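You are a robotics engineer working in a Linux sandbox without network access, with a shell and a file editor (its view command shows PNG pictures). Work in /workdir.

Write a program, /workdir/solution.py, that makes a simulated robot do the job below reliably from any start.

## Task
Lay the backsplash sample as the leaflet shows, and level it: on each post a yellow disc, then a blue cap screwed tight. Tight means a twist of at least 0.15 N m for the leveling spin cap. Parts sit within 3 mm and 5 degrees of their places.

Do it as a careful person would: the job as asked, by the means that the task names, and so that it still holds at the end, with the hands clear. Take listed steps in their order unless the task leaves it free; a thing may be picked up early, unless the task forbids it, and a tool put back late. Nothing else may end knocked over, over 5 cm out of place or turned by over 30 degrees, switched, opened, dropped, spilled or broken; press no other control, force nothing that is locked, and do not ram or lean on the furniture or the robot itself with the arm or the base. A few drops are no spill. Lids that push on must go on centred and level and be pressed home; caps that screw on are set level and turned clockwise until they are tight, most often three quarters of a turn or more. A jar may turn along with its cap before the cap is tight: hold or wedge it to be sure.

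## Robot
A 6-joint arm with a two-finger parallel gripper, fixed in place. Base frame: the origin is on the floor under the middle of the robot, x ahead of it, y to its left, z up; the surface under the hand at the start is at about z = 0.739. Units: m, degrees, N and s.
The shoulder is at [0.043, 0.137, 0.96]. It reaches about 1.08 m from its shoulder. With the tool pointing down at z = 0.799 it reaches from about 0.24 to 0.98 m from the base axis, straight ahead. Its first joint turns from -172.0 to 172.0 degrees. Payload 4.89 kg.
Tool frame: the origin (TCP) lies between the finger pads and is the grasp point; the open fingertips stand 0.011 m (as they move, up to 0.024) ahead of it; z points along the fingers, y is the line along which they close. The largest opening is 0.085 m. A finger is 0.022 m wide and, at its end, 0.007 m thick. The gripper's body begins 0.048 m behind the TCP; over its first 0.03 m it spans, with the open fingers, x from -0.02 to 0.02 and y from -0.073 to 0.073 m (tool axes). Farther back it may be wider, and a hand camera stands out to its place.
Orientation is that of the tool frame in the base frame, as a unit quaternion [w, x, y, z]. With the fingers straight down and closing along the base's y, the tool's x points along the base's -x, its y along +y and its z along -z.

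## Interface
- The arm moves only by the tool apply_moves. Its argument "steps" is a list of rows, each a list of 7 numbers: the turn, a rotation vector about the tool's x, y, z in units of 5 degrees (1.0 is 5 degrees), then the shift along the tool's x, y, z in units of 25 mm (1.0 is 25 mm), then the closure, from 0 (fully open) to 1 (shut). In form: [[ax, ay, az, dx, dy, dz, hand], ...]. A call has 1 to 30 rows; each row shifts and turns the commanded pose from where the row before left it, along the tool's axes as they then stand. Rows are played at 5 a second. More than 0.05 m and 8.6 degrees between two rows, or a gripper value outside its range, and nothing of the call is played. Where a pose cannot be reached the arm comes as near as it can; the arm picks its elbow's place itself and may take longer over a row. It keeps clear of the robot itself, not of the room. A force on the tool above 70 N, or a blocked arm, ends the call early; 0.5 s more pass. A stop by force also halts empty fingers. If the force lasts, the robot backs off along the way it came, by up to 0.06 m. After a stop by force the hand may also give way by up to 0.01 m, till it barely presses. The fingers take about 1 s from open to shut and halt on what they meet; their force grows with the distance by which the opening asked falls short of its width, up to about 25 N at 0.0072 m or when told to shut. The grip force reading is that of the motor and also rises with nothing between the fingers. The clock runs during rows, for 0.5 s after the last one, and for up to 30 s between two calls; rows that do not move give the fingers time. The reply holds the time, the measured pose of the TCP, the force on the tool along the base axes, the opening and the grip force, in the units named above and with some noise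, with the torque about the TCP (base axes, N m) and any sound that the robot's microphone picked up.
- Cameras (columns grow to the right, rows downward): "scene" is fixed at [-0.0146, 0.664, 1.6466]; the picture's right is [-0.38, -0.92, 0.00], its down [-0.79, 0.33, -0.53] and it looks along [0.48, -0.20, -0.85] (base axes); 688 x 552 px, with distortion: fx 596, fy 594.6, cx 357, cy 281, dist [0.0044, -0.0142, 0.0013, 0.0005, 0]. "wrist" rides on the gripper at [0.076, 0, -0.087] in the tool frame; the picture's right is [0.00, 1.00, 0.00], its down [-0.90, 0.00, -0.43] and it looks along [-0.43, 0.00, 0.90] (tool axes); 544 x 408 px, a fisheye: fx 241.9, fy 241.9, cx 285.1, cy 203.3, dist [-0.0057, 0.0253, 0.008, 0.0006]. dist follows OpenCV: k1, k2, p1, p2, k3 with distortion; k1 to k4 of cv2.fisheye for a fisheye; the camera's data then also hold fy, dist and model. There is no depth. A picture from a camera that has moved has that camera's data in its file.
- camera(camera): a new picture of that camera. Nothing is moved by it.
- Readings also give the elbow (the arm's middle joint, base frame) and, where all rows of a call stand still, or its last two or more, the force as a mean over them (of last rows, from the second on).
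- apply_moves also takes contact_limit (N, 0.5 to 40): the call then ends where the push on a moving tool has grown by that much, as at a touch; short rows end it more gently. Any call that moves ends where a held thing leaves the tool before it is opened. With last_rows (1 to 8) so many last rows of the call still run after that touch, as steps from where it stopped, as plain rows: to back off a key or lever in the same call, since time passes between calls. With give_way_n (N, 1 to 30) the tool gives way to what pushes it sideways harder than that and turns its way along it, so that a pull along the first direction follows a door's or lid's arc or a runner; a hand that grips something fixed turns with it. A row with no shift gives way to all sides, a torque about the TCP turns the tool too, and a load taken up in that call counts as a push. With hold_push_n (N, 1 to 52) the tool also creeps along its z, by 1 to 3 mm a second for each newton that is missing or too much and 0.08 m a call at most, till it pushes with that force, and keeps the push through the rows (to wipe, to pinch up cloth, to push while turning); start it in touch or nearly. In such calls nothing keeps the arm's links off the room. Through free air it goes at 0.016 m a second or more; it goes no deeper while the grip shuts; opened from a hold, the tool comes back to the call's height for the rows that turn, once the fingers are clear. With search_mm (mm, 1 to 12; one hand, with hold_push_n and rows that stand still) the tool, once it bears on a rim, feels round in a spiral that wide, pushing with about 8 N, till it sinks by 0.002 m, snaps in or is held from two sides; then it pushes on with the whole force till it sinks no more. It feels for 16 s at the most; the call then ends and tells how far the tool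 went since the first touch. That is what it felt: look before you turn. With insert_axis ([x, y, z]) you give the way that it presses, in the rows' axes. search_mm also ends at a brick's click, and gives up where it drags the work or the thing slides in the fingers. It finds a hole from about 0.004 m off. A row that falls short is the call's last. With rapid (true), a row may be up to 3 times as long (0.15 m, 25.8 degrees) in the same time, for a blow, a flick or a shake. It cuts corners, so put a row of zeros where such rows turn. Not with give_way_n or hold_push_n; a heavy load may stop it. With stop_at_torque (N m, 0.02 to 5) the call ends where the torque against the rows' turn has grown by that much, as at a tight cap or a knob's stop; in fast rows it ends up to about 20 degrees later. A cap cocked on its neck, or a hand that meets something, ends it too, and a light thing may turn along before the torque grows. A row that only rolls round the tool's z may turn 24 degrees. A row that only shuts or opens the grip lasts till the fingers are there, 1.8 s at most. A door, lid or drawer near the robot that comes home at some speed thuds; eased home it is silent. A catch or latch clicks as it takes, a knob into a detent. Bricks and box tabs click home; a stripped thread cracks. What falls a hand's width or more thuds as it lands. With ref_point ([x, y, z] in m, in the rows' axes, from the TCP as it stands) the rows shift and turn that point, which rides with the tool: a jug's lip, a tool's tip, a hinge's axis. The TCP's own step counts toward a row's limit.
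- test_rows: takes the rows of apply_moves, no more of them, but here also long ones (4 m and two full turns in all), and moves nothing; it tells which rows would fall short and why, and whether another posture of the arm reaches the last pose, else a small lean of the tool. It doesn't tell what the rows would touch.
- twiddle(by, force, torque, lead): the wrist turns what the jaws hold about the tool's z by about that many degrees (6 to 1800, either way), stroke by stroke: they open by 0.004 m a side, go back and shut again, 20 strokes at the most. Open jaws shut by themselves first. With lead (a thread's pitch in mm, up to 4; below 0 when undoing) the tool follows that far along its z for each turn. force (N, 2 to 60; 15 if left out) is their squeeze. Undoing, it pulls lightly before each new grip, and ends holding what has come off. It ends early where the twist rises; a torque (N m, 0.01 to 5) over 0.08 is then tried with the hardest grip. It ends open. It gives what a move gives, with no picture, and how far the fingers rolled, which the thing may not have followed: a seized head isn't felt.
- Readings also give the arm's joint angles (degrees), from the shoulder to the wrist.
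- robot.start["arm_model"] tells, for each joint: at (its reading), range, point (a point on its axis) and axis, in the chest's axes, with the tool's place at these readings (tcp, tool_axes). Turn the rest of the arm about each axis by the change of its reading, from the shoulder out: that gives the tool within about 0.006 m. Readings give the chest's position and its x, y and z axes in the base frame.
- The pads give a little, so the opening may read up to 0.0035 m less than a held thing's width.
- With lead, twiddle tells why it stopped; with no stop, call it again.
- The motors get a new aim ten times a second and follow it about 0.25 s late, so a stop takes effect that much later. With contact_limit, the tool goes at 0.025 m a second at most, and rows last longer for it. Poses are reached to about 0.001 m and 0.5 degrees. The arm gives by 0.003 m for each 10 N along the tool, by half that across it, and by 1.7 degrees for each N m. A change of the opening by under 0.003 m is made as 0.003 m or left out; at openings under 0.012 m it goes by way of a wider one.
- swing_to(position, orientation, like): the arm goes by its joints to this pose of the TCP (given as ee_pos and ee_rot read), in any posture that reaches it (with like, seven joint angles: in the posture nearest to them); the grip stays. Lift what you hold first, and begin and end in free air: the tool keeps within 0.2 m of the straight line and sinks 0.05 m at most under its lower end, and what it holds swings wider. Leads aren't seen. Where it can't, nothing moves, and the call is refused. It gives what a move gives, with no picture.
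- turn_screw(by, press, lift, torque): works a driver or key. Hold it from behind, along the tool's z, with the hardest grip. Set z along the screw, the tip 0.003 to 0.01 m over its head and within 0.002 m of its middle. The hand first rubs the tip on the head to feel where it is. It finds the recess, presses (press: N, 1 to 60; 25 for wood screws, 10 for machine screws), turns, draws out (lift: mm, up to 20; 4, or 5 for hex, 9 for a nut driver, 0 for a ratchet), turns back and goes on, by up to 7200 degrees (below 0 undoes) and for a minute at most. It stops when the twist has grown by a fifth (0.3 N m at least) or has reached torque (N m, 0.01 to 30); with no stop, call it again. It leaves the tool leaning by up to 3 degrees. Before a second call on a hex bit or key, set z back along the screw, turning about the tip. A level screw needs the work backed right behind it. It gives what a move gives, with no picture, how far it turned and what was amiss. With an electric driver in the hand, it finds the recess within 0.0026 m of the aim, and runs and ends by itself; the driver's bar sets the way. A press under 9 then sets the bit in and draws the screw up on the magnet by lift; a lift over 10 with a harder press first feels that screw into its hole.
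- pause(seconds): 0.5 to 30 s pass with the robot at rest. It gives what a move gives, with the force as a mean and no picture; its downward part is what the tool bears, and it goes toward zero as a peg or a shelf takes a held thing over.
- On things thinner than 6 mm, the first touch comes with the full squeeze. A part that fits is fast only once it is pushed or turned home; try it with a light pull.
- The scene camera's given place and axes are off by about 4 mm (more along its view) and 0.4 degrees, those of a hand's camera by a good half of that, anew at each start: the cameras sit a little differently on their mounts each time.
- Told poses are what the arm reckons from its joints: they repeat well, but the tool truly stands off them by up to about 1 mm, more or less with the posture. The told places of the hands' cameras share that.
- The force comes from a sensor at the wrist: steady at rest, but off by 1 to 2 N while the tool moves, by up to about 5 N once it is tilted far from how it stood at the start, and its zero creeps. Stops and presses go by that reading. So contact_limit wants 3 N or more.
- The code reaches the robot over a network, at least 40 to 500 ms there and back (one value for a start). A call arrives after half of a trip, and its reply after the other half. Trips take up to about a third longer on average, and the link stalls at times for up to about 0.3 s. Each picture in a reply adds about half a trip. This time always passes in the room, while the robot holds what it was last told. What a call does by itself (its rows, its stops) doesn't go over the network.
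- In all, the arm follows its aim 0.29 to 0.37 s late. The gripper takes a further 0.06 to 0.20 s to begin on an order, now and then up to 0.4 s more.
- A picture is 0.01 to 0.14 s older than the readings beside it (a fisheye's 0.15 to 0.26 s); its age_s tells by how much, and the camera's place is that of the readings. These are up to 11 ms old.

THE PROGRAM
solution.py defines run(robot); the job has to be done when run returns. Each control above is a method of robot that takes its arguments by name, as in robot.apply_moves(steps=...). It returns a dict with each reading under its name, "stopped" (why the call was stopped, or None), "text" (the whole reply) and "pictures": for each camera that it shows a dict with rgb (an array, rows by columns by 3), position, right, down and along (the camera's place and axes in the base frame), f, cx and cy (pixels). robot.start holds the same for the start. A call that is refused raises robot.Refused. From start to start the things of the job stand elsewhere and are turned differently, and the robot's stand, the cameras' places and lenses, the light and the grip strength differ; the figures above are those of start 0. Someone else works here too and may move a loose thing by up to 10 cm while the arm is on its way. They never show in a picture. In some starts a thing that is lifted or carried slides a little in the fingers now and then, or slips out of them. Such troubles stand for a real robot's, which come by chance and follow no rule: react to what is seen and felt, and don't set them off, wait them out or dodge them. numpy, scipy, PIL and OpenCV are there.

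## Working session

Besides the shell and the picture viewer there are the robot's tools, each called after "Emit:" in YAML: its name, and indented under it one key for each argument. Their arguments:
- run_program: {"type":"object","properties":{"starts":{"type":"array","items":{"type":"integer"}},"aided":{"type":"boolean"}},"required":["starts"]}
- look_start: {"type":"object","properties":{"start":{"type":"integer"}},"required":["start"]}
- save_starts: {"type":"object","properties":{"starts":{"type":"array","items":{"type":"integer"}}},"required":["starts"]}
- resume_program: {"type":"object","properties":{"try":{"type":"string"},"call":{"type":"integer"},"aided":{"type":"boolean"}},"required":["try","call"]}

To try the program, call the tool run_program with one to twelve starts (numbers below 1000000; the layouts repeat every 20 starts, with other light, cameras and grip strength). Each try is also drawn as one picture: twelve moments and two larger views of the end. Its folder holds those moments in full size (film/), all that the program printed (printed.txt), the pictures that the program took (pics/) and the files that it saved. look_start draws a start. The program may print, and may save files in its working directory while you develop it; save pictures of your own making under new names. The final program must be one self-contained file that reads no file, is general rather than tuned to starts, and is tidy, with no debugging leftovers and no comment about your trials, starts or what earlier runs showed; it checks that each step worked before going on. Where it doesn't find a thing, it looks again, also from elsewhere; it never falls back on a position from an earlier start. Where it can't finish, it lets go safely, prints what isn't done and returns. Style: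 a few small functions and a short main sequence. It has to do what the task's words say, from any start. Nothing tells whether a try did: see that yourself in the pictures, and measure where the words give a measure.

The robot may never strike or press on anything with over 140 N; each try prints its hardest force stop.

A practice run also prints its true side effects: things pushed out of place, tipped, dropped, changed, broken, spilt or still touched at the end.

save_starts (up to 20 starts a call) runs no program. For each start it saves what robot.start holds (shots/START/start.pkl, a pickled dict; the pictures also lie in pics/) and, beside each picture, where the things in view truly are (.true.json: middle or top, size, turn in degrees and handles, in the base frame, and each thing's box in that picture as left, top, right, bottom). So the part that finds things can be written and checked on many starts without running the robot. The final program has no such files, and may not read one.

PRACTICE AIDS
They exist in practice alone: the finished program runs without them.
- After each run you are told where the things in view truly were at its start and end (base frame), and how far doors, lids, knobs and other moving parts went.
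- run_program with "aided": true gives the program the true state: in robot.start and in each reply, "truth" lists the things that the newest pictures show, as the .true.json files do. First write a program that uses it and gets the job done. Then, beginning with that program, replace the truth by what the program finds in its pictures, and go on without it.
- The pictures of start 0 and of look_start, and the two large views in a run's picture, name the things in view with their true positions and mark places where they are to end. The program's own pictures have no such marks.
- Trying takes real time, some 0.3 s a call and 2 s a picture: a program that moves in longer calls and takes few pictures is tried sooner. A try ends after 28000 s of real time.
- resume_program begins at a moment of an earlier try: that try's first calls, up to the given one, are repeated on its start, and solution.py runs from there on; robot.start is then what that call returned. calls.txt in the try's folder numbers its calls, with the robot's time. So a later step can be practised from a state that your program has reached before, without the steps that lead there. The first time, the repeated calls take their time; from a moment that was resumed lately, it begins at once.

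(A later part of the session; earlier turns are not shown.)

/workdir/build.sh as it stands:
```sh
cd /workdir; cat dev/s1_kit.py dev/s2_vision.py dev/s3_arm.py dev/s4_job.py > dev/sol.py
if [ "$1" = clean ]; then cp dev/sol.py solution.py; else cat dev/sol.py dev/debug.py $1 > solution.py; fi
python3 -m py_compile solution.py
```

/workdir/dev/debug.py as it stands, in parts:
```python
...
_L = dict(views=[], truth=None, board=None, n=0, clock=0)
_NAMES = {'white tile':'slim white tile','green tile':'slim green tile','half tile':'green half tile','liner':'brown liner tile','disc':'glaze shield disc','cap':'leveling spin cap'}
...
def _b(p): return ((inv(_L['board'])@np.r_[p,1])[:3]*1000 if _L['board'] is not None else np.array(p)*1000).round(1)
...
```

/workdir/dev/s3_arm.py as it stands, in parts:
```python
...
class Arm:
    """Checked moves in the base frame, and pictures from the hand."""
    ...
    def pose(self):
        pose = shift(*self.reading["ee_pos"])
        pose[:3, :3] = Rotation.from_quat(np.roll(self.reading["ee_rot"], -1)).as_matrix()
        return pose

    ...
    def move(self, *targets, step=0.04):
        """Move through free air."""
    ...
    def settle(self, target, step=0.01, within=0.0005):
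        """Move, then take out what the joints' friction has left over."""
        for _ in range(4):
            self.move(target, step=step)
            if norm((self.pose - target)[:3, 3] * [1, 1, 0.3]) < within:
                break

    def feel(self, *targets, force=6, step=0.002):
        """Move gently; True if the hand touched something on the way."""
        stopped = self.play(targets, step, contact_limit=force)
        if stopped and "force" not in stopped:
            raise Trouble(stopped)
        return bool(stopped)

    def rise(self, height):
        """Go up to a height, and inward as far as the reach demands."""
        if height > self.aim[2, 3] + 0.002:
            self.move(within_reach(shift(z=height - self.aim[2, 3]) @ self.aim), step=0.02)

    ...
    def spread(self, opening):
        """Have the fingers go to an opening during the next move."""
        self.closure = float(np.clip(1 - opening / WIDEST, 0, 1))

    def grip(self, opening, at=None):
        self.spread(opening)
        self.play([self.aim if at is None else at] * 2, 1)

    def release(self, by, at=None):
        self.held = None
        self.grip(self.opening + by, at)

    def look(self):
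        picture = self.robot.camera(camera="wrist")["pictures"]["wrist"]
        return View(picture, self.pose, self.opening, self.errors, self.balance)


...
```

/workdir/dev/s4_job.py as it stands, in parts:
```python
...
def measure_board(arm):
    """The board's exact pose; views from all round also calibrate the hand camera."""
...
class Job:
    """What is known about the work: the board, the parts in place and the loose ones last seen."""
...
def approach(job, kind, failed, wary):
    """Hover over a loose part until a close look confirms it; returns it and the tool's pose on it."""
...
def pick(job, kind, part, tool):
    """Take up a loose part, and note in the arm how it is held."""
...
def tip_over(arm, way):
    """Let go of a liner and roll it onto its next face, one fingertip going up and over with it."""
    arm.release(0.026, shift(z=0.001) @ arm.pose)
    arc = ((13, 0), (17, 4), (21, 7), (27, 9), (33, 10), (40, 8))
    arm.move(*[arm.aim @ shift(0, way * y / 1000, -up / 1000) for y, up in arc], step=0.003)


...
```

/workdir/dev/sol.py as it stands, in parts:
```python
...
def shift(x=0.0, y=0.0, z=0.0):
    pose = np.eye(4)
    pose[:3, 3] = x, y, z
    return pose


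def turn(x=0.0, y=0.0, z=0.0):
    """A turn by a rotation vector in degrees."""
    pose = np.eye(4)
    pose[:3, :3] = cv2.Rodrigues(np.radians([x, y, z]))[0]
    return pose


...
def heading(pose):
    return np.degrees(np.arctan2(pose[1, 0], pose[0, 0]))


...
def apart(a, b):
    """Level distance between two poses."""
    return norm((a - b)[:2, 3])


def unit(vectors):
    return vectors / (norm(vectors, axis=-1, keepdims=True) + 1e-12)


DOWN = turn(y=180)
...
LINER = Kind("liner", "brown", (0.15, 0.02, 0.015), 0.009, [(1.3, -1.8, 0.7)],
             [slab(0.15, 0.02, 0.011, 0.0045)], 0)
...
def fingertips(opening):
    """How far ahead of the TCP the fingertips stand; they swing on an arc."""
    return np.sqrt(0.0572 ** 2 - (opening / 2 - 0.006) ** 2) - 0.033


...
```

```bash
cd /workdir && grep -B4 "fell short" runs/016_start33/printed.txt | cut -c1-260 | sed -n '1,5p;61,66p'; cat > dev/exp2.py <<'E'

# practice only: how to roll a liner over
def _T(job,near):
    job.arm.look(); T=[t for t in _L['truth'] if t['name']==_NAMES['liner']]
    return min(T,key=lambda t:norm(t['centre']-near[:3,3]))
def _exp(robot):
    arm=Arm(robot); job=Job(arm,measure_board(arm)); spot=job.board@shift(.06,-.23)
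    job.leads['liner'].sort(key=lambda p:apart(p,spot)); _L['kind']='liner'
    for a in range(3):
        with suppress(Trouble):
            part,tool=approach(job,LINER,[],False); pick(job,LINER,part,tool)
            tool=spot@shift(z=.1)@turn(z=90)@DOWN; arm.move(tool,shift(z=-.07)@tool); arm.feel(shift(z=-.1)@tool); arm.release(.02); break
    way=1; prev=None
    for n in range(22):
      try:
        arm.spread(.05); arm.rise(job.board[2,3]+.06); t=_T(job,arm.pose); st=round(t['tilt']/90)
        print('STATE',prev,'->',t['tilt'],_b(t['centre']))
        w,h=(.015,.02) if st==1 else (.02,.015)
        if st!=1: way=1 if _b(t['centre'])[0]>60 else -1
        meth='A' if st and n>=12 else 'B'; roll=(35,45,35)[st] if n%8<4 else (40,40,40)[st]
        bite=.009 if meth=='A' else (.007,.009,.006)[st]
        yaw=heading(job.board)+90; yaw+=(t['yaw']-yaw+90)%180-90
        tool=shift(*t['centre'])@turn(z=yaw)@shift(z=h/2)@DOWN@shift(z=bite-fingertips(w))
        arm.spread(w+.012); arm.move(shift(z=.03)@tool); arm.settle(tool); arm.grip(0)
        prev=(t['tilt'],meth,roll,way)
        if meth=='A':
            tip_over(arm,way)
        else:
            tool=shift(z=.012)@tool; arm.move(tool); tool=tool@turn(x=way*roll); tool=shift(*(way*.015*unit(tool[:2,1])))@tool; arm.move(tool); arm.feel(shift(z=-.03)@tool,force=5)
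            arm.release(.0032,shift(z=.0005)@arm.pose@shift(y=.0016*way))
            d=way*unit(tool[:2,1]); arm.move(shift(*.008*d,.0035)@arm.aim,shift(*.035*d,.0035)@arm.aim,step=.002)
      except Trouble as e: print('Trying again',e)
_run0=_exp
E
sh build.sh dev/exp2.py
```

```text
  view 32 _search/search/look_at
    fit loose q=0.99 cap at [  60.4 -229.   -11.6] tilt 0.0 ERR [0.1 0.  1.5] truetilt 0
    TRUTH [60, -229, -13]/76/0 [410, 115, -1]/-72/0 [367, 210, -1]/84/0 FOUND [60, -229, -1]/0
  #131 227s _take/approach/move [  58.1 -244.1   83.1] F [-0.1, 0.7, 0.3] Tz -0.03 op 0.0465 0.0  {'out of reach, approached as far as the arm can': "row 6 (row 6: the arm would meet the robot's body; short by 0.026 m and 0.0 degrees)"}
Trying again: the arm fell short of its aim
  #239 420s fit/empty_hand/feel [  60.3 -229.6   58.3] F [0.8, 0.2, 0.1] Tz 0.03 op 0.0264 28.7  
  #240 425s fit/empty_hand/feel [  60.3 -229.6   58.3] F [0.4, 0.0, 0.1] Tz 0.02 op 0.0264 29.1  
  #241 426s empty_hand/release/grip [  60.3 -229.6   58.3] F [0.8, 0.4, 0.4] Tz 0.02 op 0.0363 0.0  
  #242 429s clear_out/rise/move [  59.8 -230.6  231.4] F [0.5, 0.5, -0.2] Tz -0.02 op 0.0363 0.1  
Trying again: the arm fell short of its aim
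```

Emit:
run_program:
  starts: [24,27]
  aided: true

```text
start 24: the program ran to its end; ended at 486 s after 251 calls; force stops 0; side effects: none; picture: runs/017_start24/film.png
truly, at the start (base frame, m): slim white tile middle [0.357, 0.585, 0.773], turned -49.0 degrees; slim white tile middle [0.727, 0.165, 0.773], turned -49.0 degrees; green half tile middle [0.827, 0.293, 0.773], turned -49.0 degrees; slim green tile middle [0.417, 0.638, 0.773], turned -49.0 degrees; green half tile middle [0.887, 0.346, 0.773], turned -49.0 degrees; slim white tile middle [0.477, 0.691, 0.773], turned -49.0 degrees; slim white tile middle [0.787, 0.217, 0.773], turned -49.0 degrees; brown liner tile middle [0.526, 0.734, 0.776], turned -49.0 degrees; brown liner tile middle [0.564, 0.767, 0.776], turned -49.0 degrees; glaze shield disc middle [0.286, 0.689, 0.77], turned -49.0 degrees; glaze shield disc middle [0.342, 0.738, 0.77], turned -49.0 degrees; glaze shield disc middle [0.398, 0.788, 0.77], turned -49.0 degrees; glaze shield disc middle [0.455, 0.837, 0.77], turned -49.0 degrees; leveling spin cap middle [0.736, 0.027, 0.759], turned -14.0 degrees; leveling spin cap middle [0.902, 0.237, 0.771], turned 28.0 degrees; leveling spin cap middle [0.972, 0.288, 0.771], turned -102.0 degrees
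truly, at the end (base frame, m): slim white tile middle [0.357, 0.585, 0.773], turned -49.0 degrees; slim white tile middle [0.727, 0.165, 0.773], turned -49.0 degrees; green half tile middle [0.827, 0.293, 0.773], turned -49.0 degrees; slim green tile middle [0.417, 0.638, 0.773], turned -49.0 degrees; green half tile middle [0.887, 0.346, 0.773], turned -49.0 degrees; slim white tile middle [0.477, 0.691, 0.773], turned -49.0 degrees; slim white tile middle [0.787, 0.217, 0.773], turned -49.0 degrees; brown liner tile middle [0.47, 0.234, 0.756], turned 41.0 degrees; brown liner tile middle [0.564, 0.767, 0.776], turned -49.0 degrees; glaze shield disc middle [0.398, 0.788, 0.77], turned -49.0 degrees; glaze shield disc middle [0.455, 0.837, 0.77], turned -49.0 degrees; leveling spin cap middle [0.736, 0.027, 0.759], turned -14.0 degrees; leveling spin cap middle [0.902, 0.237, 0.771], turned 28.0 degrees; leveling spin cap middle [0.972, 0.288, 0.771], turned -102.0 degrees; leveling spin cap middle [1.054, 0.245, 0.767], turned -117.0 degrees; backsplash sample backer middle [0.604, 0.429, 0.785], turned -49.0 degrees
                                                                                                                                                                                                                                                                                                                                                                                                                                                                                                                                                                                                                                                                                                                                                                                                                                                                                                                                                                                                                                                                                                                                                                                                                                                                                                          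                                                                                                                                                                                                                                                                                                                                                                                                                                                                                                                                                                                                                                                                                                                                                                                                                                                                                                                                                                                                                                                                                                                                                                                                                                                                        real 465 s cpu 15

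start 27: the program ran to its end; ended at 466 s after 263 calls; force stops 0; side effects: none; picture: runs/017_start27/film.png
truly, at the start (base frame, m): slim white tile middle [0.263, 0.606, 0.762], turned -39.0 degrees; slim white tile middle [0.699, 0.255, 0.762], turned -39.0 degrees; green half tile middle [0.776, 0.398, 0.762], turned -39.0 degrees; slim green tile middle [0.313, 0.668, 0.762], turned -39.0 degrees; green half tile middle [0.826, 0.461, 0.762], turned -39.0 degrees; slim white tile middle [0.363, 0.731, 0.762], turned -39.0 degrees; slim white tile middle [0.749, 0.317, 0.762], turned -39.0 degrees; brown liner tile middle [0.404, 0.781, 0.765], turned -39.0 degrees; brown liner tile middle [0.435, 0.82, 0.765], turned -39.0 degrees; glaze shield disc middle [0.175, 0.696, 0.759], turned -39.0 degrees; glaze shield disc middle [0.222, 0.755, 0.759], turned -39.0 degrees; glaze shield disc middle [0.269, 0.813, 0.759], turned -39.0 degrees; glaze shield disc middle [0.316, 0.871, 0.759], turned -39.0 degrees; leveling spin cap middle [0.829, 0.217, 0.76], turned 69.0 degrees; leveling spin cap middle [0.868, 0.391, 0.76], turned -11.0 degrees; leveling spin cap middle [0.921, 0.315, 0.76], turned -66.0 degrees
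truly, at the end (base frame, m): slim white tile middle [0.263, 0.606, 0.762], turned -39.0 degrees; slim white tile middle [0.699, 0.255, 0.762], turned -39.0 degrees; green half tile middle [0.776, 0.398, 0.762], turned -39.0 degrees; slim green tile middle [0.313, 0.668, 0.762], turned -39.0 degrees; green half tile middle [0.826, 0.461, 0.762], turned -39.0 degrees; slim white tile middle [0.363, 0.731, 0.762], turned -39.0 degrees; slim white tile middle [0.749, 0.317, 0.762], turned -39.0 degrees; brown liner tile middle [0.426, 0.737, 0.76], turned -36.0 degrees; brown liner tile middle [0.418, 0.287, 0.745], turned 50.0 degrees; glaze shield disc middle [0.175, 0.696, 0.759], turned -39.0 degrees; glaze shield disc middle [0.222, 0.755, 0.759], turned -39.0 degrees; glaze shield disc middle [0.269, 0.813, 0.759], turned -39.0 degrees; glaze shield disc middle [0.316, 0.871, 0.759], turned -39.0 degrees; leveling spin cap middle [0.829, 0.217, 0.76], turned 69.0 degrees; leveling spin cap middle [0.868, 0.391, 0.76], turned -11.0 degrees; leveling spin cap middle [0.921, 0.315, 0.76], turned -66.0 degrees
                                                                                                                                                                                                                                                                                                                                                                                                                                                                                                                                                                                                                                                                                                                                                                                                                                                                                                                                                                                                                                                                                                                                                                                                                                                                                                                    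                                                                                                                                                                                                                                                                                                                                                                                                                                                                                                                                                                                                                                                                                                                                                                                                                                                                                                                                                                                                                                                                                                                                                                                                                                                              real 464 s cpu 18
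```

```bash
cd /workdir && grep -h "STATE\|Trying\|CRASH\|Error" runs/017_start*/printed.txt | sed 's/  */ /g' | cut -c1-110
```

```text
STATE None -> 0 [ 60.3 -231.1 -16.5]
STATE (0, 'B', 35, 1) -> 0 [ 65.2 -230.1 -16.5]
STATE (0, 'B', 35, 1) -> 90 [ 50.3 -230.4 -14.5]
STATE (90, 'B', 45, 1) -> 180 [ 46.7 -229.9 -16.5]
STATE (180, 'B', 35, -1) -> 180 [ 43.2 -229.4 -16.5]
STATE (180, 'B', 40, -1) -> 180 [ 36.1 -229.8 -16.5]
STATE (180, 'B', 40, -1) -> 180 [ 36.1 -229.8 -16.5]
STATE (180, 'B', 40, -1) -> 180 [ 36.1 -229.8 -16.5]
STATE (180, 'B', 40, -1) -> 180 [ 36.1 -229.8 -16.5]
STATE (180, 'B', 35, -1) -> 180 [ 36.1 -229.8 -16.5]
STATE (180, 'B', 35, -1) -> 180 [ 31.1 -229.4 -16.5]
STATE (180, 'B', 35, -1) -> 180 [ 31.1 -229.4 -16.5]
STATE (180, 'B', 35, -1) -> 180 [ 26.9 -229.7 -16.5]
STATE (180, 'A', 40, -1) -> 180 [ 29.7 -229.5 -16.5]
STATE (180, 'A', 40, -1) -> 180 [ 33.9 -229.3 -16.5]
STATE (180, 'A', 40, -1) -> 180 [ 38.2 -229. -16.5]
STATE (180, 'A', 40, -1) -> 180 [ 41. -228.8 -16.5]
STATE (180, 'A', 35, -1) -> 180 [ 44.6 -229.3 -16.5]
STATE (180, 'A', 35, -1) -> 180 [ 47.4 -229.1 -16.5]
STATE (180, 'A', 35, -1) -> 180 [ 51. -229.6 -16.5]
STATE (180, 'A', 35, -1) -> 180 [ 55.2 -229.3 -16.5]
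STATE (180, 'A', 40, -1) -> 180 [ 55.2 -229.3 -16.5]
STATE None -> 0 [ 61.8 -229.7 -16.1]
STATE (0, 'B', 35, 1) -> 0 [ 66.9 -228.1 -16.1]
STATE (0, 'B', 35, 1) -> 90 [ 52. -228.6 -14.1]
STATE (90, 'B', 45, 1) -> 180 [ 48.4 -228.9 -16.1]
STATE (180, 'B', 35, -1) -> 180 [ 44.1 -228.5 -16.1]
STATE (180, 'B', 40, -1) -> 180 [ 37.7 -228.5 -16.1]
STATE (180, 'B', 40, -1) -> 180 [ 37.7 -228.5 -16.1]
Trying again stopped in row 2: the held thing left the tool; the commanded pose is now the measured one
STATE (180, 'B', 40, -1) -> 180 [ 37.7 -228.5 -16.1]
STATE (180, 'B', 40, -1) -> 180 [ 31. -231.3 -16.1]
STATE (180, 'B', 35, -1) -> 180 [ 31. -231.3 -16.1]
STATE (180, 'B', 35, -1) -> 180 [ 28.2 -231. -16.1]
STATE (180, 'B', 35, -1) -> 180 [ 24.6 -231.4 -16.1]
STATE (180, 'B', 35, -1) -> 180 [ 21. -231.7 -16.1]
STATE (180, 'A', 40, -1) -> 180 [ 21. -231.7 -16.1]
STATE (180, 'A', 40, -1) -> 180 [ 23.9 -232. -16.1]
STATE (180, 'A', 40, -1) -> 180 [ 27.4 -231.7 -16.1]
STATE (180, 'A', 40, -1) -> 180 [ 27.4 -231.7 -16.1]
STATE (180, 'A', 35, -1) -> 180 [ 28.9 -231.8 -16.1]
STATE (180, 'A', 35, -1) -> 180 [ 32.4 -231.5 -16.1]
STATE (180, 'A', 35, -1) -> 180 [ 32.4 -231.5 -16.1]
STATE (180, 'A', 35, -1) -> 180 [ 36.7 -232. -16.1]
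STATE (180, 'A', 40, -1) -> 180 [ 39.5 -232.3 -16.1]
```

```bash
cd /workdir && cat build.sh && wc -l dev/*.py && cat dev/s1_kit.py && cat dev/s3_arm.py
```

```text
cd /workdir; cat dev/s1_kit.py dev/s2_vision.py dev/s3_arm.py dev/s4_job.py > dev/sol.py
if [ "$1" = clean ]; then cp dev/sol.py solution.py; else cat dev/sol.py dev/debug.py $1 > solution.py; fi
python3 -m py_compile solution.py
    36 dev/base0.py
    73 dev/debug.py
    20 dev/e1.py
    34 dev/e2.py
    35 dev/e3.py
    59 dev/e4.py
    23 dev/e5.py
    48 dev/exp1.py
    33 dev/exp2.py
     6 dev/frame.py
    20 dev/inj.py
     4 dev/resume.py
   144 dev/s1_kit.py
   342 dev/s2_new.py
   326 dev/s2_old.py
   376 dev/s2_vision.py
   157 dev/s3_arm.py
   450 dev/s4_job.py
  1127 dev/sol.py
    30 dev/vis0.py
  3343 total
"""Lay the backsplash sample: nine tiles, then a disc and a tight cap on each post.

Poses are 4 x 4 matrices in metres. The board's frame lies in the middle of its ribs, on
the floor of the pockets, with x along the rows and y toward the liners. A part's frame
lies in the middle of its top, and the fingers close along its y.
"""
from collections import namedtuple
from contextlib import suppress
from itertools import product

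import cv2
import numpy as np
from numpy.linalg import inv, norm
from scipy.ndimage import gaussian_filter, gaussian_filter1d, map_coordinates, maximum_filter
from scipy.optimize import least_squares
from scipy.spatial.transform import Rotation


# ---------------------------------------------------------------- poses

def shift(x=0.0, y=0.0, z=0.0):
    pose = np.eye(4)
    pose[:3, 3] = x, y, z
    return pose


def turn(x=0.0, y=0.0, z=0.0):
    """A turn by a rotation vector in degrees."""
    pose = np.eye(4)
    pose[:3, :3] = cv2.Rodrigues(np.radians([x, y, z]))[0]
    return pose


def nudge(values):
    """A shift and a turn from six numbers."""
    return shift(*values[:3]) @ turn(*values[3:6])


def apply(pose, points):
    return points @ pose[:3, :3].T + pose[:3, 3]


def rotvec(pose):
    return Rotation.from_matrix(pose[:3, :3]).as_rotvec(degrees=True)


def tilt(pose):
    """Degrees between a pose's z and its parent's."""
    return np.degrees(np.arccos(np.clip(pose[2, 2], -1, 1)))


def heading(pose):
    return np.degrees(np.arctan2(pose[1, 0], pose[0, 0]))


def skew(a, b):
    """Degrees by which one tile is turned against another; its two ends are alike."""
    return (heading(a) - heading(b) + 90) % 180 - 90


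def apart(a, b):
    """Level distance between two poses."""
    return norm((a - b)[:2, 3])


def unit(vectors):
    return vectors / (norm(vectors, axis=-1, keepdims=True) + 1e-12)


DOWN = turn(y=180)


# ---------------------------------------------------------------- the kit

def slab(length, width, depth, radius=0.0015):
    """Corner points of a tile's glaze, which is rounded at its edges."""
    points = []
    for sx, sy, around, up in product((-1, 1), (-1, 1), *[np.radians([0, 30, 60, 90])] * 2):
        x = sx * (length / 2 - radius + radius * np.cos(up) * np.cos(around))
        y = sy * (width / 2 - radius + radius * np.cos(up) * np.sin(around))
        points += [[x, y, radius * (np.sin(up) - 1)], [x, y, -depth]]
    return np.array(points)


def rings(diameter, *heights):
    angles = np.radians(np.arange(0, 360, 10))
    return np.array([[diameter / 2 * np.cos(a), diameter / 2 * np.sin(a), z]
                     for z in heights for a in angles])


# size: along x, along y, high; bite: how far below its top the fingertips take it;
# tints: mixes of red, green and blue in all of which it is high; solids: its convex pieces.
Kind = namedtuple("Kind", "name colour size bite tints solids hole")
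WHITE = Kind("white tile", "white", (0.15, 0.05, 0.01), 0.0055, [(-0.3, 0, 0.8)],
             [slab(0.15, 0.05, 0.007)], 0)
GREEN = Kind("green tile", "green", (0.15, 0.05, 0.01), 0.0055, [(-1, 1.5, -0.5)],
             [slab(0.15, 0.05, 0.007)], 0)
HALF = Kind("half tile", "green", (0.05, 0.0735, 0.01), 0.0055, [(-1, 1.5, -0.5)],
            [slab(0.0497, 0.0732, 0.007)], 0)
LINER = Kind("liner", "brown", (0.15, 0.02, 0.015), 0.009, [(1.3, -1.8, 0.7)],
             [slab(0.15, 0.02, 0.011, 0.0045)], 0)
DISC = Kind("disc", "yellow", (0.04, 0.04, 0.004), 0.008, [(-0.5, 1.5, -0.8), (1, 0, -0.8)],
            [rings(0.04, -0.0005, -0.0035)], 0.0098)
CAP = Kind("cap", "blue", (0.027, 0.027, 0.022), 0.013, [(-0.8, -0.2, 1)],
           [rings(0.0268, -0.0003, -0.018), rings(0.0357, -0.0183, -0.0217)], 0.0098)
KINDS = WHITE, GREEN, HALF, LINER, DISC, CAP

# A liner on its back shows only its unglazed foot; the frame of each in that of the other.
FOOT = LINER._replace(colour="pale", tints=[(0, -0.3, 1.3)], solids=[slab(0.15, 0.02, 0.004, 0.0002)])
UPTURNED = shift(z=-LINER.size[2]) @ turn(x=180)

RIB_TOP, TILE_TOP, DISC_TOP, LINER_TOP, CAP_TOP, POST_TOP = 0.0036, 0.01, 0.014, 0.015, 0.036, 0.038
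RIBS = ([((-0.153, y), (0.153, y)) for y in (-0.091, -0.038, 0.015, 0.068, 0.091)]
        + [((x, -0.091), (x, 0.091)) for x in (-0.153, 0.153)]
        + [((x, -0.038), (x, 0.015)) for x in (-0.0765, 0.0765)]
        + [((0, -0.091), (0, -0.038)), ((0, 0.015), (0, 0.091))])
POSTS = [(-0.11475, -0.038), (-0.03825, 0.015), (0.03825, -0.038), (0.11475, 0.015)]
THREAD_PITCH = 0.003
TIGHT = 0.23  # N m: the twist asked for, with a margin

# The leaflet's order: kind, place on the board, and the sidestep that takes a tile past the posts.
NEARER, FARTHER, ASKEW = shift(y=-0.004), shift(y=0.004), turn(z=5)
LEAFLET = [(WHITE, shift(-0.0765, -0.0645, TILE_TOP), NEARER),
           (WHITE, shift(0.0765, -0.0645, TILE_TOP), NEARER),
           (HALF, shift(-0.11475, -0.0115, TILE_TOP) @ turn(z=90), FARTHER),
           (GREEN, shift(0, -0.0115, TILE_TOP), ASKEW),
           (HALF, shift(0.11475, -0.0115, TILE_TOP) @ turn(z=90), NEARER),
           (WHITE, shift(-0.0765, 0.0415, TILE_TOP), FARTHER),
           (WHITE, shift(0.0765, 0.0415, TILE_TOP), FARTHER),
           (LINER, shift(-0.0765, 0.0795, LINER_TOP), shift()),
           (LINER, shift(0.0765, 0.0795, LINER_TOP), shift()),
           *[(DISC, shift(*post, DISC_TOP) @ turn(z=90), None) for post in POSTS],
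           *[(CAP, shift(*post, CAP_TOP) @ turn(z=90), None) for post in POSTS]]


class Trouble(Exception):
    """A step did not work as planned."""


def fingertips(opening):
    """How far ahead of the TCP the fingertips stand; they swing on an arc."""
    return np.sqrt(0.0572 ** 2 - (opening / 2 - 0.006) ** 2) - 0.033


# ---------------------------------------------------------------- the arm

SHOULDER = np.array([0.06, 0.0, 0.96])
WIDEST = 0.085


def posture(tools):
    """First joint, last joint and stretch of the arm for tool poses."""
    x, y, z, tcp = np.moveaxis(tools[..., :3, :], -1, 0)
    wrist = tcp - 0.242 * z - SHOULDER
    first = (np.arctan2(wrist[..., 1], wrist[..., 0])
             - np.arcsin(np.minimum(0.127 / norm(wrist[..., :2], axis=-1), 1)))
    aside = np.stack([-np.sin(first), np.cos(first), 0 * first], -1)
    outward = unit(np.cross(z, aside))
    last = np.arctan2(np.sum(outward * y, -1), -np.sum(outward * x, -1))
    return np.degrees(first), np.degrees(last), norm(wrist - 0.1 * outward - 0.127 * aside, axis=-1)


def reachable(tools, spare=0.0):
    _, last, stretch = posture(tools)
    return (np.abs(last) < 170 - 500 * spare) & (0.13 + spare < stretch) & (stretch < 0.81 - spare)


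def within_reach(tool):
    """A tool pose, drawn toward the robot as far as the arm's length demands."""
    while posture(tool)[2] > 0.812:
        tool = shift(*-0.002 * unit(tool[:2, 3] - SHOULDER[:2])) @ tool
    return tool


def path(start, end, step):
    """Poses along a straight move that turns the way the last joint allows."""
    def split(pose):
        x, y, z, w = Rotation.from_matrix((pose @ DOWN)[:3, :3]).as_quat()
        spin = np.degrees(2 * np.arctan2(z, w))
        first, last, _ = posture(pose)
        spin += 360 * np.round((first - last - spin) / 360)
        return np.r_[pose[:3, 3], rotvec(pose @ DOWN @ turn(z=-spin)), spin]

    a, b = split(start), split(end)
    count = max(1, norm((b - a)[:3]) / step, (norm((b - a)[3:6]) + abs(b[6] - a[6])) / 8)
    return [nudge(v) @ turn(z=v[6]) @ DOWN for v in np.linspace(a, b, int(np.ceil(count)) + 1)[1:]]


class Arm:
    """Checked moves in the base frame, and pictures from the hand."""

    def __init__(self, robot):
        self.robot, self.reading = robot, robot.start
        self.aim, self.closure = self.pose, max(0.0, 1 - self.opening / WIDEST)
        self.errors, self.balance = np.zeros(8), 1.0
        self.held = None  # the pose of the part in the fingers, in the tool's frame

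    @property
    def pose(self):
        pose = shift(*self.reading["ee_pos"])
        pose[:3, :3] = Rotation.from_quat(np.roll(self.reading["ee_rot"], -1)).as_matrix()
        return pose

    @property
    def opening(self):
        return self.reading["opening"]

    def call(self, rows, **options):
        """Play rows; returns why the robot stopped short, if it did."""
        self.reading = self.robot.apply_moves(steps=rows, **options)
        self.aim, stopped = self.pose, self.reading["stopped"]
        if self.held is not None and (self.opening < 0.003 or "left the tool" in (stopped or "")):
            self.held = None
            self.grip(self.opening + 0.01)
            raise Trouble("a part slipped out of the fingers")
        return stopped

    def play(self, targets, step, **options):
        """Go through the targets; returns why the robot stopped short, if it did."""
        poses = [self.aim]
        for target in targets:
            if not reachable(target, -0.005):
                raise Trouble("a place is out of reach")
            poses += path(poses[-1], target, step) + [target]
        changes = [inv(a) @ b for a, b in zip(poses, poses[1:])]
        rows = [np.r_[rotvec(c) / 5, c[:3, 3] / 0.025, self.closure].tolist() for c in changes]
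        for first in range(0, len(rows), 30):
            if stopped := self.call(rows[first:first + 30], **options):
                return stopped
        self.aim = targets[-1]
        return None

    def move(self, *targets, step=0.04):
        """Move through free air."""
        stopped = self.play(targets, step)
        miss = inv(self.aim) @ self.pose
        if stopped or norm(miss[:3, 3]) > 0.006 or norm(rotvec(miss)) > 3:
            self.aim = self.pose
            raise Trouble(stopped or "the arm fell short of its aim")
        self.aim = self.aim @ nudge(0.6 * np.r_[miss[:3, 3], rotvec(miss)])

    def settle(self, target, step=0.01, within=0.0005):
        """Move, then take out what the joints' friction has left over."""
        for _ in range(4):
            self.move(target, step=step)
            if norm((self.pose - target)[:3, 3] * [1, 1, 0.3]) < within:
                break

    def feel(self, *targets, force=6, step=0.002):
        """Move gently; True if the hand touched something on the way."""
        stopped = self.play(targets, step, contact_limit=force)
        if stopped and "force" not in stopped:
            raise Trouble(stopped)
        return bool(stopped)

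    def rise(self, height):
        """Go up to a height, and inward as far as the reach demands."""
        if height > self.aim[2, 3] + 0.002:
            self.move(within_reach(shift(z=height - self.aim[2, 3]) @ self.aim), step=0.02)

    def roll(self, angles, pitch=0.0, **options):
        """Roll clockwise row by row, following a thread down; True if it stopped short."""
        rows, owed = [], 0.0
        for angle in angles:
            owed += pitch * angle / 360
            descent = owed if abs(angle) < 8 and owed > 0.0004 else 0.0  # longer rows may only roll
            rows.append([0, 0, angle / 5, 0, 0, descent / 0.025, self.closure])
            owed -= descent
        return bool(self.call(rows, **options))

    def spread(self, opening):
        """Have the fingers go to an opening during the next move."""
        self.closure = float(np.clip(1 - opening / WIDEST, 0, 1))

    def grip(self, opening, at=None):
        self.spread(opening)
        self.play([self.aim if at is None else at] * 2, 1)

    def release(self, by, at=None):
        self.held = None
        self.grip(self.opening + by, at)

    def look(self):
        picture = self.robot.camera(camera="wrist")["pictures"]["wrist"]
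        return View(picture, self.pose, self.opening, self.errors, self.balance)


def bearing(pose):
    """Direction in degrees from the shoulder to a pose."""
    x, y, _ = pose[:3, 3] - SHOULDER
    return np.degrees(np.arctan2(y, x))


def viewpoint(spot, height):
    """A tool pose from which the hand camera looks down on a spot, or as near as it gets."""
    tool = shift(*spot[:3, 3]) @ turn(z=bearing(spot)) @ shift(0.04, 0, height) @ DOWN
    while posture(tool)[2] > 0.8:
        tool = tool @ shift(x=0.005, z=-0.0005) @ turn(y=-1)
    return tool
```

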